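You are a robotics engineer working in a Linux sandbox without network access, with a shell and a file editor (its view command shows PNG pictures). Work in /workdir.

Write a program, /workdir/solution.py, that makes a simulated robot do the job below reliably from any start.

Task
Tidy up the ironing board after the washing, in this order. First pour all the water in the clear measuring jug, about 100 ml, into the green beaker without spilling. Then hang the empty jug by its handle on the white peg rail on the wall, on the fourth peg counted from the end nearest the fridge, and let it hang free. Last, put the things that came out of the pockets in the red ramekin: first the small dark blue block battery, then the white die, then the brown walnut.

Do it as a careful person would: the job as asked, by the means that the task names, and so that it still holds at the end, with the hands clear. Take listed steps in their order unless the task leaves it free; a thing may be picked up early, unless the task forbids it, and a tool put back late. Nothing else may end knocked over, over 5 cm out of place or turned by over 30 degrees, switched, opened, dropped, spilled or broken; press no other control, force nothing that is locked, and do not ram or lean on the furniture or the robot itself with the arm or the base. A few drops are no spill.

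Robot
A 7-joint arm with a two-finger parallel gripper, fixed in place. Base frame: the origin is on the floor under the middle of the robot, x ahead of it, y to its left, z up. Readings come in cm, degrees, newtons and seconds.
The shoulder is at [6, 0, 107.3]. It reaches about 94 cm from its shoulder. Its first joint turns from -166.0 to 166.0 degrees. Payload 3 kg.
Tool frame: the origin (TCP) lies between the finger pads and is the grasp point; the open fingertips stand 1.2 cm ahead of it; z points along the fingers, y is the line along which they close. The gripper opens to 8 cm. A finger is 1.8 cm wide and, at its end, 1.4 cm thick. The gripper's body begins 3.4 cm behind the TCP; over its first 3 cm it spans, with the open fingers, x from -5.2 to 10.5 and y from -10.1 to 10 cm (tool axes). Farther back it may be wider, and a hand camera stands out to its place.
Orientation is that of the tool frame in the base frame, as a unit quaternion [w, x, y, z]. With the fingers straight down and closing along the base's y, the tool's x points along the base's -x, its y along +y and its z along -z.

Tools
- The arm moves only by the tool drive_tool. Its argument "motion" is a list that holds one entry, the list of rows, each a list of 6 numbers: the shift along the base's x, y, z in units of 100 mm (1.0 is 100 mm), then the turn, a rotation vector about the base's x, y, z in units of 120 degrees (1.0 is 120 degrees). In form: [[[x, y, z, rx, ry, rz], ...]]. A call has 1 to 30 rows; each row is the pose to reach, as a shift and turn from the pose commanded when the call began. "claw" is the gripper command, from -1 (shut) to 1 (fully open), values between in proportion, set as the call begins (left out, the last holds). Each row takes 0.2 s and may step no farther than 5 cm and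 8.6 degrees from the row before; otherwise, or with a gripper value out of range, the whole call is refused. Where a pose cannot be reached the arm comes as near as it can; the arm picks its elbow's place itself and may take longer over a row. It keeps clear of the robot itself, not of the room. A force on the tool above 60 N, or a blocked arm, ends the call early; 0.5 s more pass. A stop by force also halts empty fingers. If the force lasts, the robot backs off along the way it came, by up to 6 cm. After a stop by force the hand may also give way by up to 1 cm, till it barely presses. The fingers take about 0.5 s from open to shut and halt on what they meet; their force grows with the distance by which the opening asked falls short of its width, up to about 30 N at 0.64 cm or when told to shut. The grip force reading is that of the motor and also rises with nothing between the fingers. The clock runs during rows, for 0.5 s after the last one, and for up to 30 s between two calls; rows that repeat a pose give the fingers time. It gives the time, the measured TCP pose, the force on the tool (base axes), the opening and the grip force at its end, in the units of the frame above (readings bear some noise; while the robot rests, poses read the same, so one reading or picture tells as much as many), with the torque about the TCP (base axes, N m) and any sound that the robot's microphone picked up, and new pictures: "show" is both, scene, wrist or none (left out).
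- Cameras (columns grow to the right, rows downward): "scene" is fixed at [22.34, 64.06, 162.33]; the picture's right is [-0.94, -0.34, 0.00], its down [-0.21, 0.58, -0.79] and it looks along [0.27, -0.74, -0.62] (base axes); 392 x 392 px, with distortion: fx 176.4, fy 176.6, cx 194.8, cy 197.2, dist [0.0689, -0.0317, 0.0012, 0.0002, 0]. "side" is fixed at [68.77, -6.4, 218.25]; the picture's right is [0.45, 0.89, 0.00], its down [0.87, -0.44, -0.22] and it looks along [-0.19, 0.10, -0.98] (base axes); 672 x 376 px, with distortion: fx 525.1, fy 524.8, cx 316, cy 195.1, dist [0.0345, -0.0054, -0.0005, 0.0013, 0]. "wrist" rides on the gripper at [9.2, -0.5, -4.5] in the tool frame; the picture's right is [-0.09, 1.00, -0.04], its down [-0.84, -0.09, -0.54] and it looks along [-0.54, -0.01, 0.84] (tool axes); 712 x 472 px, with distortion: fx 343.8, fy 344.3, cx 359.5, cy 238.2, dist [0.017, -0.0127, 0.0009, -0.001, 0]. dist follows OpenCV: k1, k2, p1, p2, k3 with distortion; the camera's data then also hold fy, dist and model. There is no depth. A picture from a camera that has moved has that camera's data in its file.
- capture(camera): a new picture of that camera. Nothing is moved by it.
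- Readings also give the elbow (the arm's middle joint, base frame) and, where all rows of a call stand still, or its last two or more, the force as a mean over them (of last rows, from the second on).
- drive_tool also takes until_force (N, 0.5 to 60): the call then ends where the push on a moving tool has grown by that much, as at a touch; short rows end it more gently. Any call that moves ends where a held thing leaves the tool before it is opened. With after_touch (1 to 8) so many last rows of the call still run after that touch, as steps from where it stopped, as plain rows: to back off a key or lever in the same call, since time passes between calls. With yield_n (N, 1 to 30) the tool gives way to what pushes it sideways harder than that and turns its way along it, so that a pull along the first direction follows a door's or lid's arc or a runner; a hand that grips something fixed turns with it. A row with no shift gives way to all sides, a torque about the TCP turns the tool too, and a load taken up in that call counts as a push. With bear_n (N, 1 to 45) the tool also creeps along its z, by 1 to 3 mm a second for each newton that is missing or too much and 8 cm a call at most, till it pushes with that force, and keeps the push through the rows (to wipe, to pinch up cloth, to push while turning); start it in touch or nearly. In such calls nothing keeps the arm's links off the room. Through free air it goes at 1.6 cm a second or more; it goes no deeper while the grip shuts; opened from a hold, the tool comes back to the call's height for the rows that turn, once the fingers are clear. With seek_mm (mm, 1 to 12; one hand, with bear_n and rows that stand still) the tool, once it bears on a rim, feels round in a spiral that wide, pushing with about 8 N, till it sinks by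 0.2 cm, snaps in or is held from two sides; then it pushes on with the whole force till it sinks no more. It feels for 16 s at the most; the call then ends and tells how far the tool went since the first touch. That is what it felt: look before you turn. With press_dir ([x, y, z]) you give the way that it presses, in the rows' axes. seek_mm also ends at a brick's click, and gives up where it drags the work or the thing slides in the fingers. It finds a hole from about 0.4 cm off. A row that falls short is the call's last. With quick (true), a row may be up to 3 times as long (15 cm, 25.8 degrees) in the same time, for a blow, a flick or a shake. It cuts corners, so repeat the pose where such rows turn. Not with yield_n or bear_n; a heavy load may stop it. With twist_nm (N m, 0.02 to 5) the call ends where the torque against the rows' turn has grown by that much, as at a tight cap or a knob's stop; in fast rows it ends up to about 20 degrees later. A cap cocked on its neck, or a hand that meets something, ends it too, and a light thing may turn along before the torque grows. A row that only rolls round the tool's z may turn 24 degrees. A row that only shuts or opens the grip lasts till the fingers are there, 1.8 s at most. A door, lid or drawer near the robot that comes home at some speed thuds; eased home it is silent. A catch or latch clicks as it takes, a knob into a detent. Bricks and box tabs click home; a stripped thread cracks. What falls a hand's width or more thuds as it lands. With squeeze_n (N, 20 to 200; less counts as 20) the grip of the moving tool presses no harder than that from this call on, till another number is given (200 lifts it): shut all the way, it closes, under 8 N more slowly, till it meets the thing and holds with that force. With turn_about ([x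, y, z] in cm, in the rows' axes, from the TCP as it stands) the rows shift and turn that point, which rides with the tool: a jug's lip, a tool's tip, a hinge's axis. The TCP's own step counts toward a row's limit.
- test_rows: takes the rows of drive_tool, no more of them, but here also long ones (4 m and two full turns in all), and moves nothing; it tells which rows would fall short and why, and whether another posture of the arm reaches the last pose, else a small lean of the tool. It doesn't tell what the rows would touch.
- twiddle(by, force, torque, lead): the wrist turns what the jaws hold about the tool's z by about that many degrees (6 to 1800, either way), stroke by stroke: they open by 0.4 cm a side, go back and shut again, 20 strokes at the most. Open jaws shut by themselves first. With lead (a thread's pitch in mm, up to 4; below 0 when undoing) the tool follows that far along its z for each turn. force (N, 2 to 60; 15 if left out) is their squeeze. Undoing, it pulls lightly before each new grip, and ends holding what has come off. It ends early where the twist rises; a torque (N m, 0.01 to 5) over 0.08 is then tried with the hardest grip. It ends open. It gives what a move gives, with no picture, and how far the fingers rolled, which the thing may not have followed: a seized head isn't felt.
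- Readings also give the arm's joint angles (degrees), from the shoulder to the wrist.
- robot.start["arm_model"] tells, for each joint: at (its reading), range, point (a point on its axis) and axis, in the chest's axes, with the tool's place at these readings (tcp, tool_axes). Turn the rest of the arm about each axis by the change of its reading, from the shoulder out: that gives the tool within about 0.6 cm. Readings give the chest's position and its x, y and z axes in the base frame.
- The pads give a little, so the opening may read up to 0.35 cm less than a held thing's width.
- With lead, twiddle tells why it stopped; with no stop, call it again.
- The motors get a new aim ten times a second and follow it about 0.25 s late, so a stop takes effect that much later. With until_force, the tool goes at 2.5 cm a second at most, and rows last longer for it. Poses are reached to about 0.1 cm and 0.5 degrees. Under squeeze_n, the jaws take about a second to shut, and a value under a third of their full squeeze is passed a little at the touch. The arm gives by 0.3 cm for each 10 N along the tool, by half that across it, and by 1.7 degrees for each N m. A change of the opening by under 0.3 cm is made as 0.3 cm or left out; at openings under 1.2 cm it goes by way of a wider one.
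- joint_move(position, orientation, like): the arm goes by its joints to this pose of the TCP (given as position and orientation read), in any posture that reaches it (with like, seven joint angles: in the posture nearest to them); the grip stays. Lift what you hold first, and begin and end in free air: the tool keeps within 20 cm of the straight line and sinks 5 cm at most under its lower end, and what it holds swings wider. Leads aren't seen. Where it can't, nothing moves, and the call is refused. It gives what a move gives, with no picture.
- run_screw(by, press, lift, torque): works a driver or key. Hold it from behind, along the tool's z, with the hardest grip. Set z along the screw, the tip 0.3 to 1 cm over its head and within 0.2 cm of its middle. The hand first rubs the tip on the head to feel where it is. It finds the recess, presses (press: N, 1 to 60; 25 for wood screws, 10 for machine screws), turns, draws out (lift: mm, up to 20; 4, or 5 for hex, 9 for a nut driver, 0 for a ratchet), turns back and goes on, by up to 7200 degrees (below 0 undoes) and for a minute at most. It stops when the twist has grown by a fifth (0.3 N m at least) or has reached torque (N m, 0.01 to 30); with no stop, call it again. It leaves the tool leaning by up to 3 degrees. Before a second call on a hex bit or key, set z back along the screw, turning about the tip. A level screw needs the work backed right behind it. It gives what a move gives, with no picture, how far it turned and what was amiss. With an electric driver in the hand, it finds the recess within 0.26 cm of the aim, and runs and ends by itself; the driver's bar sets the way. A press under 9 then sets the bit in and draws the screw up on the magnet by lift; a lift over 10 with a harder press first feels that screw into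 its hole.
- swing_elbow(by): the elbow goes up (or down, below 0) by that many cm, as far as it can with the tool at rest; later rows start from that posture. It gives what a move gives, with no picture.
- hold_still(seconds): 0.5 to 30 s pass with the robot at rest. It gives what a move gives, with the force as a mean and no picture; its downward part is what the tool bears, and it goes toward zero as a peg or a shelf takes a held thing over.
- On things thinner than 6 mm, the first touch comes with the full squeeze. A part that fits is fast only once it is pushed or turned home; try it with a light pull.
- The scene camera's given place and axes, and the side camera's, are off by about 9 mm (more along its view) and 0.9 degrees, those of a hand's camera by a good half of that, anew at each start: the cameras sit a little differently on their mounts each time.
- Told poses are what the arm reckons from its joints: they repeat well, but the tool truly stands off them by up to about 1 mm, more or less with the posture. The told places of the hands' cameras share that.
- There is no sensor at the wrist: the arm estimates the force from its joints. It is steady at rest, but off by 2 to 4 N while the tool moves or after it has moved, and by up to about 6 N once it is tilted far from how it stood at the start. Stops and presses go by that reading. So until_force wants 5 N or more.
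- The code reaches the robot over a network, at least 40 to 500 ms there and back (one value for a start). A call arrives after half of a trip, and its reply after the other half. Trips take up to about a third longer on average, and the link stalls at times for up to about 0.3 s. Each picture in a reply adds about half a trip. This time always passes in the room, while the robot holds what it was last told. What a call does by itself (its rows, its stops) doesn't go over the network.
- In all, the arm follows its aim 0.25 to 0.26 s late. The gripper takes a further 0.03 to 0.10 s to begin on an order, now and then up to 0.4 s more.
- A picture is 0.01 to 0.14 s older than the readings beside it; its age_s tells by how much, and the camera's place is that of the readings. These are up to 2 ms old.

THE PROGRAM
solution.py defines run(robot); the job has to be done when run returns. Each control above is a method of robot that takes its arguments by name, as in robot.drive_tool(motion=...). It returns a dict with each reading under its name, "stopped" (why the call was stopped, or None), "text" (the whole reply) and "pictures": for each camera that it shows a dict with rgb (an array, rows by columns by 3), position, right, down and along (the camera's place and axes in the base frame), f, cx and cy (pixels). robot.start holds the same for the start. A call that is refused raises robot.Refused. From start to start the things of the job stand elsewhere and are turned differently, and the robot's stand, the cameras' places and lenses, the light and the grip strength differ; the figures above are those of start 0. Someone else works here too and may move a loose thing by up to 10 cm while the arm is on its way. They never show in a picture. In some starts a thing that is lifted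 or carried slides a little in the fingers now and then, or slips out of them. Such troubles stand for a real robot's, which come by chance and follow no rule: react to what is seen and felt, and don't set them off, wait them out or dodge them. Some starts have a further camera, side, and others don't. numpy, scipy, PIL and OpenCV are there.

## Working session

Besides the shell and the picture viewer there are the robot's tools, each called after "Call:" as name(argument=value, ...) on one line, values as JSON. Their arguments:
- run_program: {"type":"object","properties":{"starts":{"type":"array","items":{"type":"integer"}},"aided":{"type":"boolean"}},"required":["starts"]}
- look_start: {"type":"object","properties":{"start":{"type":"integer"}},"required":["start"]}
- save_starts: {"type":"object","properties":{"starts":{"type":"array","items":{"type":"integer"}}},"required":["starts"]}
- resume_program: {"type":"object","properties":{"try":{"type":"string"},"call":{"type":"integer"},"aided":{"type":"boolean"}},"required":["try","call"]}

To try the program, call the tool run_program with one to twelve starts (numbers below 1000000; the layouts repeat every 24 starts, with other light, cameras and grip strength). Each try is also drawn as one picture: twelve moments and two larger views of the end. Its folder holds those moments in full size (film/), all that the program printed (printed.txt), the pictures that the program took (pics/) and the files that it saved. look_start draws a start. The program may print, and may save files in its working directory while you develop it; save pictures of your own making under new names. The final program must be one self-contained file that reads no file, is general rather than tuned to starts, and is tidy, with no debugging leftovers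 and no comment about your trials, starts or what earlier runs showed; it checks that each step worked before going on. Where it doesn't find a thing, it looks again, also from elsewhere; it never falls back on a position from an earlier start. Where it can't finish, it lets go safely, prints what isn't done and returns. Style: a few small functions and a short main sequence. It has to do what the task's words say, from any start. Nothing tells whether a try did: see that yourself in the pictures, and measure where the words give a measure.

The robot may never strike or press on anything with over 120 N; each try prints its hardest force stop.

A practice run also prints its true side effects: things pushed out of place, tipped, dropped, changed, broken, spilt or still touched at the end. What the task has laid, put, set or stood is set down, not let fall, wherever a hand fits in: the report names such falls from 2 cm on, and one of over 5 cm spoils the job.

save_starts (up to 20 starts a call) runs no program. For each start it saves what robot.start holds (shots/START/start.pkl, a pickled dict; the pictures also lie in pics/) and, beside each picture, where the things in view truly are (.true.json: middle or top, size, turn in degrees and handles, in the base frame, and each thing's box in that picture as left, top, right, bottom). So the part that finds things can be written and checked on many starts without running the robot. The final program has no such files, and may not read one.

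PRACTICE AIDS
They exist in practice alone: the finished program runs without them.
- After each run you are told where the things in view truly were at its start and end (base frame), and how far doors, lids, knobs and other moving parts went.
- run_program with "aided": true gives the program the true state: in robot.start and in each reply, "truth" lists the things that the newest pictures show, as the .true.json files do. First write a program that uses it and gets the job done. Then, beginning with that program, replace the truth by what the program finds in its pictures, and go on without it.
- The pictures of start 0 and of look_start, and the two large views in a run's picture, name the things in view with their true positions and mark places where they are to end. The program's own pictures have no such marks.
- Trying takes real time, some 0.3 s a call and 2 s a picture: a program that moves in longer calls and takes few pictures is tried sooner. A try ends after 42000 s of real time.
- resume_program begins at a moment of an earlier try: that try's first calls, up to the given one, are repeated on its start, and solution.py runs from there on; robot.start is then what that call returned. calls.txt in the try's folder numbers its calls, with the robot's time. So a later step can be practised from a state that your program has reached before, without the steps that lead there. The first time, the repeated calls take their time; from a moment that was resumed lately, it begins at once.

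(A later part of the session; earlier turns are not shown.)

```bash
cd /workdir && cat dev/p3_vision.py dev/p4_things.py
```

```text
# ---------------------------------------------------------------- pictures

def camera_pose(picture):
    pose = at(picture["position"])
    axes = np.transpose([picture["right"], picture["down"], picture["along"]])
    pose[:3, :3] = Rotation.from_matrix(axes).as_matrix()
    return pose


def sample(image, pixels):
    """The image's values at pixels (n, ..., 2); NaN outside of it."""
    flat = np.ascontiguousarray(pixels.reshape(len(pixels), -1, 2), np.float32)
    values = cv2.remap(image, flat, None, cv2.INTER_LINEAR, borderValue=(np.nan,) * 4)
    return values.reshape(pixels.shape[:-1] + image.shape[2:])


class View:
    """An undistorted wrist picture; `log` holds the logarithm of its colours, NaN behind the fingers."""

    def __init__(self, picture, tool, opening, calibration):
        self.told_pose, self.tool, self.calibration = camera_pose(picture), tool, calibration
        self.lens = np.array([[picture["f"], 0, picture["cx"]],
                              [0, picture.get("fy", picture["f"]), picture["cy"]], [0, 0, 1]])
        rgb = np.asarray(picture["rgb"], np.float32)
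        maps = cv2.initUndistortRectifyMap(self.lens, np.array(picture.get("dist", [0] * 5), float), None,
                                           self.lens, rgb.shape[1::-1], cv2.CV_32FC1)
        rgb = cv2.remap(rgb, *maps, cv2.INTER_CUBIC, borderMode=cv2.BORDER_REPLICATE).clip(0, 255)
        self.free = cv2.remap(np.ones(rgb.shape[:2], np.uint8), *maps, cv2.INTER_NEAREST)
        for side in (-1, 1):
            finger = np.array([(x, side * (opening / 2 + y), z) for x in (-1.4, 1.4)
                               for y, z in ((-0.5, 1.7), (2, 1.7), (-0.5, -1), (3.3, -2), (0, -3.4), (3.3, -3.4))])
            cv2.fillConvexPoly(self.free, cv2.convexHull(self.project(tool, finger).astype(np.int32)), 0)
        self.log = np.where(self.free[..., None], np.log(rgb + 12), np.float32(np.nan))
        self.grey, self.tints = rgb.mean(2), None

    def balance(self, board):
        """Set `tints`: red and blue against green, with the board's grey cloth for white."""
        tints = self.blurred(1.5)[..., ::2] - self.blurred(1.5)[..., 1:2]
        pixels = self.project(board, CLOTH)
        cloth, terms = sample(tints, pixels[None])[0], np.c_[pixels, np.ones(len(pixels))]
        plain, slopes = np.isfinite(cloth[:, 0]), np.zeros((3, 2))
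        for _ in range(4 if plain.sum() > 20 else 0):
            slopes = np.linalg.lstsq(terms[plain], cloth[plain], rcond=None)[0]
            misses = length(cloth - terms @ slopes)
            plain = misses <= np.nanpercentile(misses, 70)
        rows, columns = np.indices(self.free.shape)[..., None]
        self.tints = (tints - columns * slopes[0] - rows * slopes[1] - slopes[2]).astype(np.float32)

    @lru_cache(maxsize=8)
    def blurred(self, blur):
        return cv2.GaussianBlur(self.log, (2 * int(1.5 * blur + 0.5) + 1,) * 2, 0.7 * blur)

    @lru_cache(maxsize=8)
    def grain(self, blur):
        """The direction of even the faintest edges and lines, as a vector at twice their normal's angle."""
        down, right = np.gradient(cv2.GaussianBlur(np.log(self.grey + 12), (0, 0), 0.75))
        power = np.where(self.free, cv2.GaussianBlur(right ** 2 + down ** 2, (0, 0), 2.5) + 1e-4, np.float32(np.nan))
        directions = np.dstack([right ** 2 - down ** 2, 2 * right * down]) / power[..., None]
        return cv2.GaussianBlur(directions, (2 * int(2 * blur) + 1,) * 2, blur)

    @property
    def pose(self):
        return self.told_pose @ self.calibration.correction

    def from_hand(self):
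        """The same view in the tool's frame, in which a held thing stands still."""
        view = copy.copy(self)
        view.told_pose = inverse(self.tool) @ self.told_pose
        return view

    def without(self, things):
        """The same view with no tints where it shows these things, given with their poses."""
        view = copy.copy(self)
        view.tints = self.tints.copy()
        for thing, pose in things.items():
            pixels = thing.pixels(self, pose[None])[0].reshape(-1, 2).astype(np.int32)
            if (length(pixels) < 3000).any():
                cv2.fillConvexPoly(view.tints, cv2.convexHull(pixels[length(pixels) < 3000]), (np.nan, np.nan))
        return view

    def project(self, poses, points):
        """The pixels of points that are carried by poses; far off for those behind the camera."""
        matrix = (self.lens @ (inverse(self.pose) @ poses)[..., :3, :]).astype(np.float32)
        seen = apply(matrix, np.asarray(points, np.float32))
        return np.where(seen[..., 2:] > 0, seen[..., :2] / np.maximum(seen[..., 2:], 0.5), -1e4)


class Calibration:
    """The error of the wrist camera's told mounting, found from features seen in several views."""

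    def __init__(self):
        self.correction, self.features, self.matches = np.eye(4), [], []

    def add(self, view):
        sift = cv2.SIFT_create(1500, contrastThreshold=0.015)
        spots, marks = sift.detectAndCompute(view.grey.astype(np.uint8), view.free)
        if len(spots) < 2:
            return
        rays = np.array([(spot.pt[0] - 0.25, spot.pt[1] - 0.25, 1) for spot in spots]) @ inverse(view.lens).T
        features = view.told_pose, unit(rays), marks, np.array([spot.size for spot in spots])
        for other in self.features:
            if length(place(view.told_pose) - place(other[0])) > 6:
                self.match(features, other)
        self.features.append(features)
        if len(self.features) > 5:
            self.update()

    def match(self, features_a, features_b):
        """Keep the pairs of rays that nearly meet, away from the robot's own moving body."""
        (told_a, rays_a, marks_a, sizes_a), (told_b, rays_b, marks_b, sizes_b) = features_a, features_b
        first, second = told_a @ self.correction, told_b @ self.correction
        i, j = np.array([(best.queryIdx, best.trainIdx) for best, other in cv2.BFMatcher().knnMatch(marks_a, marks_b, 2)
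                         if best.distance < 0.75 * other.distance], int).reshape(-1, 2).T
        a, b = rays_a[i] @ first[:3, :3].T, rays_b[j] @ second[:3, :3].T
        base, normal = place(second) - place(first), np.cross(a, b) + 1e-9
        depth = (np.cross(base, b) * normal).sum(1) / length(normal) ** 2
        points = place(first) + depth[:, None] * a
        good = (depth > 18) & (np.abs(normal @ base) / length(normal) < 1.5 + 0.025 * depth) & (length(points[:, :2]) > 24)
        if good.any():
            weights = 1 / (1 + (sizes_a[i] + sizes_b[j]) / 12)
            self.matches.append((told_a, told_b, rays_a[i][good], rays_b[j][good], weights[good]))

    def misses(self, error):
        """How far, in about pixels, matched rays miss each other under a mounting error."""
        correction, misses = at(error[:3]) @ turn(error[3:]), [0.5 * error]
        for first, second, rays_a, rays_b, weights in self.matches:
            first, second = first @ correction, second @ correction
            a, b, base = rays_a @ first[:3, :3].T, rays_b @ second[:3, :3].T, place(second) - place(first)
            across = np.cross(base, a)
            misses.append(320 * weights * (across * b).sum(1) / np.hypot(length(across), length(np.cross(base, b))))
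        return np.concatenate(misses)

    def update(self):
        error = np.zeros(6)
        for tolerance in (3, 1, 0.4):
            error = least_squares(self.misses, error, loss="cauchy", f_scale=tolerance).x
        self.correction = at(error[:3]) @ turn(error[3:])


# ---------------------------------------------------------------- fitting outlines
# An outline is an array (strokes, 6, 6): short strokes of six points. Each point is the middle of an
# ellipsoid with three signed half axes, and is seen at that one's silhouette; a sharp edge has none.

def strokes(corners, size, half_axes=0.0):
    """A line through corners, cut into strokes of about this size."""
    corners = np.hstack(np.broadcast_arrays(corners, half_axes)).astype(float)
    along = np.r_[0, np.cumsum(length(np.diff(corners[:, :3], axis=0)))]
    count = 6 * max(1, round(along[-1] / size))
    spots = (np.arange(count) + 0.5) / count * along[-1]
    return np.stack([np.interp(spots, along, column) for column in corners.T], -1).reshape(-1, 6, 6)


def flanks(corners, size, half_axes):
    """Both silhouettes of something round, given by points on its axis."""
    return np.vstack([strokes(corners, size, np.multiply(half_axes, side)) for side in (-1, 1)])


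def ring(radius, height, count=49):
    angles = np.linspace(0, 2 * np.pi, count)
    return np.stack([radius * np.cos(angles), radius * np.sin(angles), np.full(count, height)], -1)


class Shape:
    """What a thing looks like.

    `contrast` is the step in brightness that counts half as an edge; `body` hides the strokes behind it.
    """

    def __init__(self, parts, contrast=None, body=None):
        self.outline = np.vstack(parts).astype(np.float32)
        self.contrast, self.body = contrast, body

    def pixels(self, view, poses):
        """Where the strokes lie in a view, and their normals there."""
        points, half_axes = self.outline[..., :3], np.abs(self.outline[..., 3:]) + 1e-3
        if self.outline[..., 3].any():
            sight = (place(inverse(poses) @ view.pose)[:, None] - points[:, 3]) / half_axes[:, 3]
            along = unit((points[:, -1] - points[:, 0]) / half_axes[:, 3])
            across = np.cross(along, sight)
            sine = 1 / np.maximum(length(across), 1)[..., None]
            outward = sine * (sine * np.cross(across, along) + np.sign(self.outline[:, 0, 3:4]) * across * np.sqrt(1 - sine ** 2))
            points = points + half_axes * outward[:, :, None].astype(np.float32)
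        pixels = view.project(poses, points.reshape(*points.shape[:-3], -1, 3)).reshape(len(poses), -1, 6, 2)
        return pixels, unit((pixels[:, :, -1:] - pixels[:, :, :1])[..., ::-1] * np.float32([1, -1]))

    def edges(self, view, poses, blur):
        """The strength, from 0 to 1, of the edge under each stroke; NaN where it is out of sight."""
        image, (pixels, normal) = view.blurred(blur), self.pixels(view, poses)
        left, right = (sample(image, pixels + side * 1.2 * blur * normal).mean(2) for side in (-1, 1))
        energy = ((left - right) ** 2).mean(-1)
        if self.body:
            middles = self.outline[..., :3].mean(1)
            sight = place(inverse(poses) @ view.pose)[:, None] - middles
            hidden = self.body.distance(middles + 0.3 * sight / length(sight)[..., None]) < -0.005
            energy[hidden & ~self.outline[:, 0, 3].astype(bool)] = np.nan
        return np.sqrt(energy) / (np.sqrt(energy) + self.contrast)

    def score(self, views, poses, blur=1.0):
        """How well the outline at each pose lies on the views' edges; `blur` (pixels) is the catching range."""
        batches = np.array_split(poses, len(poses) // 1000 + 1)
        return np.concatenate([seen_mean(np.hstack([self.edges(view, batch, blur) for view in views]))
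                               for batch in batches])

    def refine(self, views, pose, spread, blur, pivot):
        """Climb to the best pose nearby; it shifts, turns and grows about the pivot."""
        def changed(changes):
            poses = at(changes[:, :3]) @ turn(changes[:, 3:6])
            poses[:, :3, :3] *= 1 + changes[:, 6, None, None]
            return pivot @ poses @ inverse(pivot) @ pose

        random, middle = np.random.default_rng(0), np.zeros(7)
        for _ in range(6):
            changes = np.vstack([middle, middle + spread * random.standard_normal((100, 7))])
            top = changes[np.argsort(-self.score(views, changed(changes), blur))[:10]]
            middle, spread = top[:5].mean(0), 0.75 * top.std(0) + 0.25 * spread
        return changed(middle[None])[0]

    def fit(self, views, guesses, spread, blurs, peaks=3, pivot=None):
        """The best pose, refined from coarse to fine out of the best distinct guesses, and its score.

        `spread` is how far to look: along x, y, z, about x, y, z, and in size (as a fraction).
        """
        guesses, poses = np.reshape(guesses, (-1, 4, 4)), []
        scores, marks = self.score(views, guesses, blurs[0]), apply(guesses, self.outline[::4, 0, :3])
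        while len(poses) < peaks and np.isfinite(scores).any():
            best = np.argmax(scores)
            poses.append(guesses[best])
            scores[length(marks - marks[best]).max(1) <= 3 * max(spread[:3])] = -np.inf
        for blur in blurs[1:]:
            poses = [self.refine(views, pose, np.multiply(spread, blur / blurs[1]), blur,
                                 at(place(pose)) if pivot is None else pivot) for pose in poses]
        scores = self.score(views, np.array(poses), blurs[-1])
        best = poses[np.argmax(scores)]
        return best @ np.diag([1 / length(best[:3, 0])] * 3 + [1]), scores.max()


def seen_mean(values):
    """The mean of each row, in which what is out of sight (NaN) counts a little against it."""
    return np.nansum(values, 1) / (0.8 * np.isfinite(values).sum(1) + 0.2 * values.shape[1])


# ---------------------------------------------------------------- what there is
# The frames of board and rail have y toward the wall, so x points to the right as one faces it: to the
# fridge's end of the room. The board's origin is on its top, a peg's in its knob, a thing's in its foot.

BOARD_SIDE = [(-37, 0, 0), (-37, 17.5, 0), (-35.5, 18.9, 0), (33.5, 18.9, 0), (41, 17.3, 0), (72, 4.5, 0),
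              (73.5, 2, 0), (73.5, 0, 0)]
BOARD = Shape([strokes(np.multiply(BOARD_SIDE, (1, side, 1)), 9) for side in (-1, 1)], 0.15)


def inset(points):
    """How far points in the board's frame lie within its edge."""
    x, y = points[..., 0], np.abs(points[..., 1])
    return np.min([x + 37, 73.5 - x, 18.9 - y, 31.6 - 0.38 * x - 0.92 * y], 0)


CLOTH = np.stack(combinations(np.arange(-36, 73.0), span(18, 1), 0), -1)
CLOTH = CLOTH[inset(CLOTH) > 0]


def fit_board(views, shoulder):
    """The ironing board's pose and how well it fits."""
    heading, along, away = combinations(np.arange(-75, 36, 3), np.arange(-39, 61, 3), np.arange(25, 80, 2))
    poses = at(shoulder - 19.5 * Z) @ turn(Z, heading) @ shift(along, away)
    return BOARD.fit(views, poses, (2, 1.5, 1.5, 0, 0, 1.5, 0.015), (6, 3, 1.5), 8)


def level(views, board):
    """The board, raised or lowered to where the grain of its cloth agrees in all views."""
    boards = board @ shift(z=span(3, 0.04))
    grain = np.nan_to_num([sample((view.blurred(1) - view.blurred(3)).mean(2).clip(-0.05, 0.05),
                                  view.project(boards, CLOTH[inset(CLOTH) > 2])) for view in views])
    return boards[np.argmax((grain.sum(0) ** 2).mean(1) / (grain ** 2).sum(0).mean(1))]


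PEG_PLACES = shift(12.52 * np.arange(2.5, -3, -1))
PEG_NUMBER = 4
PEG_SLOPE = -0.12
PEG = Shape([flanks([(0, y, PEG_SLOPE * y) for y in (1.8, 6)], 1.4, 0.6),
             strokes(apply(turn(X, 90), ring(0.3, 0)), 0.2, 0.87)], 0.08)
PLATE = Shape([strokes([(x, 7.3, -5.8), (x, 7.3, 3.4)], 2) for x in (-37.3, 37.3)] +
              [strokes([(-37.3, 7.3, z), (37.3, 7.3, z)], 9) for z in (-5.8, 3.4)], 0.4)
RAIL = Shape([PLATE.outline] + [PEG.outline + np.r_[peg, 0, 0, 0] for peg in place(PEG_PLACES)], 0.1)


def fit_rail(views, board):
    """The pose of the rail on the wall behind the board, and how well it fits."""
    poses = board @ shift(*combinations(np.arange(-40, 70, 2), np.arange(12, 40, 2), np.arange(35, 76, 1.5)))
    pose, _ = PLATE.fit(views, poses, (1.5, 1.5, 1, 0, 0, 1, 0.015), (5, 3, 2), 4)
    return RAIL.fit(views, pose @ shift(*combinations(span(3, 0.5), span(2, 0.5), span(1, 0.5))),
                    (0.4, 0.4, 0.3, 0, 0, 0.7, 0.01), (2, 2, 1))


def rail_solids(rail):
    """The pegs, their plate, the wall, and the fire blanket that hangs on it."""
    pegs = [Solid(peg @ turn(X, 83) @ shift(z=z), (0, 0, reach), radius)
            for peg in rail @ PEG_PLACES for z, reach, radius in ((0, 1, 1.2), (-4, 3.5, 0.7))]
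    return pegs + [Solid(rail @ shift(0, 8.4, -1.2), (37.5, 1.1, 4.7)), Solid(rail @ shift(y=29.3), (200, 20, 200)),
                   Solid(rail @ shift(-45, 7, -37), (10, 2.8, 18))]


class Thing(Shape):
    """A loose thing, told by its outline and by the `tint` that its `skin` points show.

    `bulk` are the solids that it fills, `stances` the ways in which it may stand, and `least` is the
    lowest score at which it counts as seen.
    """

    def __init__(self, name, parts, bulk, skin, tint, stances, least, **looks):
        super().__init__(parts, **looks)
        self.name, self.bulk, self.skin, self.tint = name, bulk, np.vstack(skin), np.float32(tint)
        self.stances, self.least, self.middle = np.array(stances), least, bulk[0].pose

    def shown(self, view, pose):
        """The share of the skin that is in sight."""
        return np.isfinite(sample(view.tints, view.project(pose[None], self.skin))).mean()

    def colouring(self, views, poses):
        """The share of the skin that shows the thing's tint."""
        tints = np.hstack([sample(view.tints, view.project(poses, self.skin)) for view in views])
        depth = (tints @ self.tint / length(self.tint) ** 2).clip(0.75, 1.7)
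        return seen_mean(np.exp(-(length(tints - depth[..., None] * self.tint) / (0.02 + length(self.tint) / 3)) ** 2))

    def score(self, views, poses, blur=1.0):
        return super().score(views, poses, blur) * np.minimum(0.1 + 1.5 * self.colouring(views, poses), 1)

    def search(self, views, spots):
        """The best pose of the thing as it stands at one of the spots, and its score."""
        for count, yaws in ((300, [0]), (30, [0, 45, 90, 135])):
            spots = spots[np.argsort(-np.max([self.score(views, spots @ turn(Z, yaw), 2) for yaw in yaws], 0))[:count]]
        return self.fit(views, spots[:, None] @ self.stances, (0.4, 0.4, 0, 0, 0, 6, 0.02), (2, 2, 1))


class Jug(Thing):
    """The clear jug. Its tint is that of the water in it, which helps to find it but may be missing."""

    def edges(self, view, poses, blur):
        pixels, normal = self.pixels(view, poses)
        x, y, grain = normal[:, :, 0, 0], normal[:, :, 0, 1], sample(view.grain(blur), pixels).mean(2)
        return grain[..., 0] * (x * x - y * y) + 2 * grain[..., 1] * x * y

    def score(self, views, poses, blur=1.0):
        return Shape.score(self, views, poses, blur) + np.minimum(self.colouring(views, poses), 0.6) / 8

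    def holds_water(self, view, pose):
        """Whether, seen from above, its bottom is less red than its wall."""
        bottom, wall = (np.nanmedian(sample(view.tints, view.project(pose[None], points))[..., 0])
                        for points in (ring(3.8, 1), ring(5.5, 5)))
        return bottom - wall < 0.45 * self.tint[0]


def cup(name, tint, radii, height, wall):
    """Something round and open at the top, with its radii from the foot to the rim."""
    heights = np.linspace(0.1, height - 0.1, len(radii))
    parts = [strokes(ring(radius, z), 1.5) for radius, z in
             ((radii[0], 0.1), (radii[-1], heights[-1]), (radii[-1] - wall, heights[-1]))]
    parts.append(flanks(heights[:, None] * Z, 1.5, np.array(radii)[:, None]))
    skin = [ring(np.interp(z, heights, radii) - wall / 2, z, 13) for z in (0.4 * height, 0.7 * height, height)]
    middle, half_size = shift(z=height / 2), (0, 0, height / 2)
    return Thing(name, parts, [Solid(middle, half_size, max(radii))], skin, tint, [shift()], 0.2,
                 contrast=0.2, body=Solid(middle @ shift(z=-0.2), half_size, radii[0]))


def block(name, tint, size, symmetry, least, contrast):
    half_size = np.divide(size, 2)
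    corners = np.stack(combinations((-1, 1), (-1, 1), (0, 2)), -1) * half_size
    edges = [strokes(pair, 1.2) for pair in itertools.combinations(corners, 2) if (pair[0] != pair[1]).sum() == 1]
    body = Solid(shift(z=half_size[2]), half_size)
    faces = {half_size[up]: spin @ inverse(body.pose) for up, spin in enumerate((turn(Y, 90), turn(X, 90), shift()))}
    stances = [turn(Z, yaw) @ shift(z=z) @ face for yaw in range(0, symmetry, 15) for z, face in faces.items()]
    return Thing(name, edges, [body], [0.6 * corners + 0.4 * half_size * Z], tint, stances, least,
                 contrast=contrast, body=body)


BEAKER = cup("beaker", (-0.37, -0.35), (2.9, 3.55), 9.5, 0.15)
RAMEKIN = cup("ramekin", (0.5, 0.0), (3.85, 4.3), 4.2, 0.35)
DOSING_BALL = cup("dosing ball", (-0.45, 0.25), (2.2, 3.1, 3.2, 2.7), 5.5, 0.2)
BATTERY = block("battery", (-0.39, 0.51), (4.5, 1.7, 2.6), 180, 0.28, 0.3)
DIE = block("die", (0.05, -0.12), (1.76, 1.76, 1.76), 90, 0.18, 0.4)
WALNUT = Thing("walnut", [strokes(ring(0.5, 1.5), 0.2, (1.25, 0.93, 0.93))],
               [Solid(shift(z=1.5), (0.3, 0, 1.5), 1.5)], [ring(1.0, 1.5, 9)], (0.38, -0.6),
               turn(Z, range(0, 180, 30)), 0.22, contrast=0.3)
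JUG_SPOUT = np.exp(-(np.linspace(-180, 180, 97) / 18.5) ** 2)
JUG_RIM = ring(5.87 + 1.17 * JUG_SPOUT, 14.38 - 0.13 * JUG_SPOUT, 97)
JUG_HANDLE = [(6.2, 0, 13.3), (8.2, 0, 13.28), (9, 0, 12.9), (9.45, 0, 12.2), (9.55, 0, 11.4), (9.25, 0, 3.2)]
JUG = Jug("jug", [flanks(JUG_RIM, 0.8, 0.11), flanks([(0, 0, 0.5), (0, 0, 11.5)], 1.5, [[5.12], [5.87]]),
                  strokes(ring(5.0, 0.2), 1.6), flanks(JUG_HANDLE, 0.9, (0.56, 1.12, 0.53))],
          [Solid(shift(z=7.25), (0, 0, 7.25), 6), Solid(shift(1.5, 0, 8.3), (7.5, 0, 5.7), 1.2)],
          [ring(2, 1.3, 6), ring(4, 1.3, 13)], (-0.065, 0.0), turn(Z, range(0, 360, 6)), 0.42)
THINGS = [RAMEKIN, BEAKER, DOSING_BALL, JUG, BATTERY, WALNUT, DIE]
```

```bash
cd /workdir && cat dev/p5_room.py dev/p6_hands.py
```

```text
# ---------------------------------------------------------------- looking

class Room:
    """The arm, and what its camera has found out about the workplace."""

    def __init__(self, robot):
        self.arm, self.calibration = Arm(robot), Calibration()
        self.board = self.rail = self.held = self.grasp = self.held_width = None
        self.loose, self.lifted, self.poses, self.contents = list(THINGS), set(), {}, {}
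        self.board_views, self.rail_views, self.close_views, self.way_out = [], [], {}, []
        self.fixtures = {name: [Solid(at(picture["position"]), (0, 0, 4), 6)]
                         for name, picture in robot.start["pictures"].items() if name != "wrist"}

    @property
    def carried(self):
        """Where the grasp puts the thing for which it was chosen."""
        return self.arm.pose @ inverse(self.grasp)

    def solids(self, *but):
        """All that is in the way, but for the given things and fixtures."""
        groups = {thing: [solid.carried(pose) for solid in thing.bulk] for thing, pose in self.poses.items()}
        return [solid for key, group in {**self.fixtures, **groups}.items() if key not in but for solid in group]

    def free_spots(self, thing, margin=0.3):
        """Poses on the board, a centimetre apart, where no other thing stands."""
        spots = self.board @ at(CLOTH)
        for solid in self.solids(thing, "board"):
            spots = spots[solid.distance(place(spots) + Z) > margin]
        return spots

    def snap(self):
        picture = self.arm.robot.capture(camera="wrist")["pictures"]["wrist"]
        view = View(picture, self.arm.pose, self.arm.opening, self.calibration)
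        if len(self.calibration.features) < 16 and not self.held:
            self.calibration.add(view)
        if self.board is not None:
            view.balance(self.board)
            self.notice_changes(view)
        return view

    def look(self, target, distance, heading, pitch, roll=None):
        """View a point from about this distance, along this heading, and pitched up from straight down."""
        arm, solids = self.arm, self.solids()
        stretch, swerve, nod, rolls = combinations((1, 1.25), span(30, 15), span(30, 15), np.arange(0, 360, 45))
        cameras = (at(target) @ turn(Z, heading) @ turn(Y, nod - pitch) @ turn(X, swerve) @
                   shift(z=stretch * distance) @ FINGERS_DOWN @ turn(Z, 90 + rolls))
        wishes = 8 * (stretch - 1) + (swerve ** 2 + nod ** 2) / 200
        wishes = wishes if roll is None else wishes + 4 * (1 - np.cos(np.radians(rolls - roll)))
        index, joints = arm.model.postures(cameras @ inverse(arm.mount))
        costs = wishes[index] + arm.model.strain(joints, solids, fingers(arm.opening))
        arm.travel(joints, costs + length(joints - arm.joints) / 200, solids, "a viewpoint")
        return self.snap()

    def clear_of(self, view, *but):
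        return view.without({thing: pose for thing, pose in self.poses.items() if thing not in (self.held, *but)})

    def search(self, thing, views, count=None):
        """A thing's best pose and score, anywhere on the board or on so many spots around where it was."""
        spots = self.free_spots(thing)
        if count:
            spots = spots[np.argsort(length(place(spots) - place(self.poses[thing])))[:count]]
        return thing.search([self.clear_of(view, thing, JUG) for view in views], spots)

    def sees(self, thing, view):
        """The score of a thing where it is known to be; sharp edges count even where it is too dark for tints."""
        poses = shift(*combinations(*[span(0.24, 0.08)] * 3)) @ self.poses[thing]
        return max(thing.score([view], poses).max(), Shape.score(thing, [view], poses).max() - 0.18)

    def follow(self, thing, view):
        """Whether a view shows a thing to stand elsewhere; its pose then follows."""
        pose, score = self.search(thing, [view], 450)
        moved = score > max(thing.least + 0.05, self.sees(thing, view) + 0.13) and thing.shown(view, pose) > 0.35
        if moved:
            self.poses[thing] = pose
            self.close_views.pop(thing, None)
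        return moved

    def notice_changes(self, view):
        """Follow the things that should be plain to see in a view, but are not."""
        for thing, pose in list(self.poses.items()):
            if thing not in (self.held, JUG) and length(place(pose) - place(view.pose)) < 50:
                if thing.shown(self.clear_of(view, thing), pose) > 0.9 and self.sees(thing, view) < 0.7 * thing.least:
                    self.follow(thing, view)

    def still_there(self, thing, pose, view):
        """Whether a view leaves no doubt that a thing still has this pose."""
        if self.poses[thing] is not pose or thing.shown(view, pose) < 0.25:
            return self.poses[thing] is pose
        return not self.follow(thing, view) and self.sees(thing, view) > 0.6 * thing.least

    def find_board(self):
        shoulder, views = self.arm.model.shoulder, self.board_views
        for headings in ((5, 45, 85), (65, 25, -25)):
            views += [self.look(shoulder + place(turn(Z, h) @ shift(55, 0, -20)), 66, h, 28, 0) for h in headings]
            board, score = fit_board(views, shoulder)
            if score > 0.35:
                self.board = board
                self.fixtures["wall"] = [Solid(board @ shift(y=42), (200, 20, 200)),
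                                         Solid(board @ shift(0, 21, 55), (200, 8, 10))]
                self.fixtures["board"] = [Solid(board @ shift(12), (62, 19, 17))]
                return
        raise Trouble("the ironing board is not to be seen")

    def find_things(self):
        """Look over the whole board, for its exact height and for all that stands on it."""
        heading = bearing(self.board[:3, 1])
        views = [self.look(place(self.board @ shift(x)), 48, heading + swing, 15, roll)
                 for x, swing, roll in ((-18, 0, 0), (-8, 90, 0), (16, -90, 0), (24, 0, 180))]
        self.board = level(views, BOARD.fit(self.board_views + views, self.board,
                                            (1, 1, 1, 0, 0, 1, 0.01), (3, 3, 1.5))[0])
        self.fixtures["board"] = [Solid(self.board @ shift(12, 0, -3), (62, 19, 3))]
        self.poses, self.close_views = {}, {}
        for thing in self.loose:
            pose, score = self.search(thing, views)
            if score > 0.8 * thing.least:
                self.poses[thing] = pose

    def find_rail(self):
        heading = bearing(self.board[:3, 1])
        for pitch in (70, 55):
            views = [self.look(place(self.board @ shift(x, 22, 55)), 50, heading, pitch, 0) for x in (25, 0)]
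            peg = place(fit_rail(views, self.board)[0] @ PEG_PLACES[PEG_NUMBER - 1])
            self.rail_views += views + [self.look(peg, 27, heading + swing, pitch) for swing in (-35, 35)]
            self.rail = fit_rail(self.rail_views, self.board)[0]
            if PEG.score(self.rail_views, self.rail @ PEG_PLACES).min() > 0.27:
                self.fixtures["wall"] = rail_solids(self.rail)
                return
        raise Trouble("the peg rail is not to be seen")

    def locate(self, thing):
        """A thing's exact pose, from close views; if it is not where it was, the board is searched again."""
        for attempt in range(4):
            if thing in self.close_views:
                break
            if attempt == 2 or thing not in self.poses:
                self.find_things()
            if thing in self.poses:
                middle = place(self.poses[thing] @ thing.middle)
                heading = bearing(middle - self.arm.model.shoulder) + 25 * attempt
                sides = ((-60, 35), (60, 35), (0, 0)) if thing in (JUG, RAMEKIN) else ((-60, 25), (60, 25))
                views = [self.look(middle, 32 if thing is JUG else 25, heading + swing, pitch) for swing, pitch in sides]
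                pose, score = self.search(thing, views, 450)
                if score > thing.least and thing.score(views[-1:], pose[None])[0] > 0.7 * thing.least:
                    self.poses[thing], self.close_views[thing] = pose, views
        if thing not in self.close_views:
            raise Trouble(f"the {thing.name} is not to be seen")
        return self.poses[thing]

    def put_away(self, thing):
        self.loose.remove(thing)
        del self.poses[thing]


# ---------------------------------------------------------------- taking, carrying and setting down
# A grasp is the tool's pose in a thing's frame. A way is a list of poses of the carried thing; "ways" are
# many of them side by side, as a list of pose arrays.

HOVER = shift(z=-7)
JUG_WALL = 0.45


def hull(thing, step=1.0):
    """Balls (x, y, z, radius) on the outside of a thing; more of them with a smaller step."""
    if thing is JUG:
        points = np.vstack([ring(5, 0.3, 9), JUG_RIM[::8], JUG_HANDLE, [(9.6, 0, 7)]])
        return np.vstack([np.c_[points, np.full(len(points), 0.4)], (0, 0, 5.3, 5.4), (0, 0, 9, 5.6)])
    body, sides = thing.bulk[0], np.stack(combinations(*[span(1, step)] * 3), -1)
    sides = sides[np.abs(sides).max(1) == 1]
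    points = (unit(sides) if body.radius else sides) * (body.half_size + body.radius * (X + Y))
    return np.c_[apply(body.pose, points), np.full(len(points), 0.2)]


def rim_grasps(leans):
    """Grasps of the jug's wall on either side, leaning toward the handle, with the camera on the upper side."""
    side, lean = combinations((-1, 1), leans)
    grasps = (shift(0, 5.82 * side, 13.1) @ turn(X, -3.4 * side) @ turn(Y, lean) @ FINGERS_DOWN @
              turn(Z, 180 * (lean < 0)))
    return grasps, np.full(len(side), JUG_WALL), np.full(len(side), 3.5), (30 - np.abs(lean)) / 15


def pinches(thing, pose):
    """Grasps of a small thing from above: with its widths there, the play around it, and their costs."""
    points = apply(attitude(pose), hull(thing)[:, :3] - place(thing.middle))
    level_axis = pose[:3, np.argmin(np.abs(pose[2, :2]))]
    yaw, lean, sideways, along, play = combinations(np.arange(0, 360, 30 if thing is WALNUT else 90), span(36, 12),
                                                    span(12, 12), span(0.9 * (thing is BATTERY), 0.9), (1.0, 2.2))
    headings = turn(Z, bearing(level_axis) + yaw)
    widths, height = np.ptp(points @ headings[:, :3, 1].T, axis=0), np.ptp(points[:, 2])
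    tips = 0.9 if thing is WALNUT else max(0.6, height - 1.3)
    tools = (at(place(pose @ thing.middle)) @ headings @ shift(along, 0, tips + 0.8 - height / 2) @
             turn(Y, lean) @ turn(X, sideways) @ shift(z=0.4 + np.abs(sideways) / 40 + np.abs(lean) / 200) @ FINGERS_DOWN)
    costs = np.abs(lean) / 30 + np.abs(sideways) / 10 + np.abs(along) + 1 / play + (widths - widths.min())
    return inverse(pose) @ tools, widths, play, costs


def rate_grasps(room, thing, poses, choices, onward):
    """For a thing at any of the poses: postures above its grasps, their costs, and their pose and grasp."""
    model, (grasps, widths, plays, costs) = room.arm.model, choices
    pose, grasp = combinations(np.arange(len(poses)), np.arange(len(grasps)))
    tools = poses[pose] @ grasps[grasp]
    index, above = model.postures(tools @ HOVER)
    pose, grasp = pose[index], grasp[index]
    costs = costs[grasp] + model.strain(above, room.solids(thing), fingers(8)) / 4
    costs, down = model.trace(costs, above, [tools[index]], room.solids(thing), fingers((widths + plays)[grasp]))
    live = np.isfinite(costs)
    if onward and live.any():
        costs[live] += rate_ways(room, thing, down[live], grasps[grasp[live]], *onward(room))[0].min(1)
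    return above, costs, pose, grasp


def rise(tools, goals):
    """The tool poses, straight up or down at the goals' height."""
    return at((place(goals) - place(tools)) * Z) @ tools


def halfway(shoulder, starts, goals, spin):
    """Tool poses between others, fingers down and in easy reach; spun by 180 they lead the long way round."""
    middle = (place(starts) + place(goals)) / 2 - shoulder
    middle[:, :2] *= (length(middle[:, :2]).clip(38, 62) / length(middle[:, :2]))[:, None]
    return at(shoulder + middle) @ turn(Z, bearing(starts[:, :3, 1] + goals[:, :3, 1]) - 90 + spin) @ FINGERS_DOWN


def rate_ways(room, thing, joints, grasps, ways, endings, costs, but=()):
    """Costs (grasps, ways) of carrying a thing up, across to the ways and along them, and the poses passed.

    On `endings` the thing may touch anything, and the hand may touch what is in `but`.
    """
    model, spins = room.arm.model, (None, 0, 180) if thing is JUG else (None,)
    grasp, way = combinations(np.arange(len(grasps)), np.arange(len(costs)))
    ways, endings = ([poses[way] @ grasps[grasp] for poses in part] for part in (ways, endings))
    tip, load = fingers(np.full(len(way), 3.0)), np.tile(hull(thing), (len(way), 1, 1))
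    load[..., :3] = apply(inverse(grasps)[grasp], load[..., :3])
    raised, totals = rise(model.forward(joints)[0][grasp], ways[0]), []
    stops = np.array([ways[0] if spin is None else halfway(model.shoulder, raised, ways[0], spin) for spin in spins])
    for stop in stops:
        carried = model.trace(costs[way], joints[grasp], [raised, stop, *ways], room.solids(thing),
                              np.concatenate([tip, load], 1))
        totals.append(model.trace(*carried, endings, room.solids(thing, *but), tip)[0])
    return np.min(totals, 0).reshape(len(grasps), -1), [raised, stops[np.argmin(totals, 0), np.arange(len(way))]]


def take(room, thing, onward=None, leans=None):
    """Grasp a thing so that it can go on to the ways that `onward` gives, and lift it a little."""
    arm, pose = room.arm, shift()
    for _ in range(4):
        before, pose = pose, room.locate(thing)
        grasps, widths, plays, _ = choices = rim_grasps(leans) if thing is JUG else pinches(thing, pose)
        above, costs, _, grasp = rate_grasps(room, thing, pose[None], choices, onward)
        best = grasp[arm.travel(above, costs + length(above - arm.joints) / 600, room.solids(), f"the {thing.name}")]
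        arm.grip(widths[best] + plays[best])
        room.close_views.pop(thing)
        if room.still_there(thing, pose, room.snap()) or length(place(pose) - place(before)) < 0.3:
            break
    else:
        raise Trouble(f"the {thing.name} is not where it was seen")
    room.poses[thing], room.grasp = pose, grasps[best]
    pick_up(room, thing, widths[best])


def pick_up(room, thing, width):
    arm, room.way_out = room.arm, [room.carried]
    if not arm.ease(room.poses[thing] @ room.grasp, 10, 0.5):
        raise Trouble(f"the fingers did not get down to the {thing.name}")
    arm.grip(0)
    if abs(arm.opening - width) > 0.25 + width / 5:
        arm.grip(arm.opening + 2)
        raise Trouble(f"the fingers missed the {thing.name}")
    room.held, room.held_width, room.way_out = thing, arm.opening, []
    room.lifted.add(thing)
    move_held(room, shift(z=2.5) @ room.carried, step=0.7)
    check_grip(room)


def take_jug(room, onward, leans):
    """Take the jug; if it cannot go on from how it stands, it is first stood in a better way."""
    try:
        take(room, JUG, onward, leans)
    except NoWay:
        take(room, JUG, leans=(-30, -15, -1, 1, 15, 30))
        set_down(room, onward, leans)
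        take(room, JUG, onward, leans)


def holding(room):
    return room.held and room.arm.opening > 0.5 * room.held_width


def check_grip(room):
    """Look up: follow what was moved, and see how the held thing sits in the fingers now."""
    if not holding(room):
        raise Trouble(f"the {room.held.name} slipped out of the fingers")
    view = room.snap()
    if room.held is JUG:
        room.grasp = inverse(jug_in_hand(view.from_hand(), inverse(room.grasp)))
    return view


def jug_in_hand(view, pose):
    """The jug's pose in the tool's frame: near the one it had, unless the view clearly shows that it slid."""
    spin, around, down = combinations(span(24, 2), span(9, 1.5), np.arange(-1.6, 0.5, 0.4))
    (near, near_score), (slid, slid_score) = (
        JUG.fit([view], guesses, (0.1, 0.04, 0.1, 0.9, 0.6, 0.6, 0), (4, 3, 2, 1.2), 4, pivot=shift())
        for guesses in (turn(X, span(2, 2)) @ pose, turn(Y, spin) @ pose @ turn(Z, around) @ shift(z=down)))
    return (pose, near, slid)[np.argmax([0.3, near_score, slid_score - 0.07])]


def move_held(room, *poses, step=2.0, **options):
    room.arm.go(*[pose @ room.grasp for pose in poses], step=step, step_degrees=2 * step, **options)


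def carry(room, what, ways, endings, *more):
    """Carry the held thing to the beginning of the best of the ways; return that way and its ending."""
    costs, passed = rate_ways(room, room.held, room.arm.joints[None], room.grasp[None], ways, endings, *more)
    best = cheapest(costs[0], what)
    move_held(room, *[tools[best] @ inverse(room.grasp) for tools in passed], ways[0][best])
    return [poses[best] for poses in ways], [poses[best] for poses in endings]


def lower(room, pose, slack):
    """Ease the held thing down to a pose, or till it touches just short of it."""
    room.way_out.insert(0, room.carried)
    if not (room.arm.ease(pose @ room.grasp, 7, slack) and holding(room)):
        raise Trouble(f"the {room.held.name} did not get down to its place")


def let_go(room, play, *way_out):
    """Open the fingers by a little, take the hand away, and open them fully."""
    room.poses[room.held], room.held, room.way_out = room.carried, None, way_out
    room.arm.grip(room.held_width + play)
    withdraw(room)
    room.arm.grip(8)


def withdraw(room):
    way_out, room.way_out = room.way_out, []
    if way_out:
        move_held(room, *way_out, step=1.3)


def standing_ways(room, onward, leans):
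    """Ways to stand the held thing on free spots; the jug so that it can go on from there to those of `onward`."""
    thing, reach = room.held, 8 if room.held is JUG else 6
    spots = room.free_spots(thing, reach)
    spots = place(spots[inset(place(inverse(room.board) @ spots)) > reach])
    spots = spots[np.linspace(0, len(spots) - 1, 40).astype(int)] + (room.poses[thing][2, 3] - room.board[2, 3]) * Z
    poses = (at(spots) @ turn(Z, range(0, 360, 30))[:, None] @ attitude(room.poses[thing])).reshape(-1, 4, 4)
    pose, height = combinations(np.arange(len(poses)), (5, 13))
    ways, later = [shift(z=height) @ poses[pose], shift(z=2) @ poses[pose]], np.full(len(poses), 30.0)
    if onward:
        first = rate_ways(room, thing, room.arm.joints[None], room.grasp[None], ways, [poses[pose]], height / 20)[0]
        few = (np.argsort(first.reshape(12, 40, 2).min(2))[:, :3] + 40 * np.arange(12)[:, None]).ravel()
        _, costs, index, _ = rate_grasps(room, thing, poses[few], rim_grasps(leans), onward)
        np.minimum.at(later, few[index], costs)
    return ways, [poses[pose]], later[pose] + height / 20


def set_down(room, onward=None, leans=None):
    for _ in range(3):
        way, (pose,) = carry(room, f"set the {room.held.name} down", *standing_ways(room, onward, leans))
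        known = dict(room.poses)
        check_grip(room)
        if all(room.poses[thing] is known[thing] for thing in known):
            break
    move_held(room, way[-1])
    check_grip(room)
    lower(room, shift(z=-1.2) @ pose, 4)
    let_go(room, 3, room.arm.pose @ HOVER @ inverse(room.grasp))


def stand_back(room):
    """After trouble: get the hand into the clear, and set down what it still holds."""
    room.arm.rest(1)
    if room.held and not holding(room):
        below = place(room.carried) - place(room.poses[room.held])
        room.poses[room.held], room.held = at(below * (X + Y)) @ room.poses[room.held], None
    withdraw(room)
    if room.held:
        set_down(room)
    room.arm.grip(8)
```

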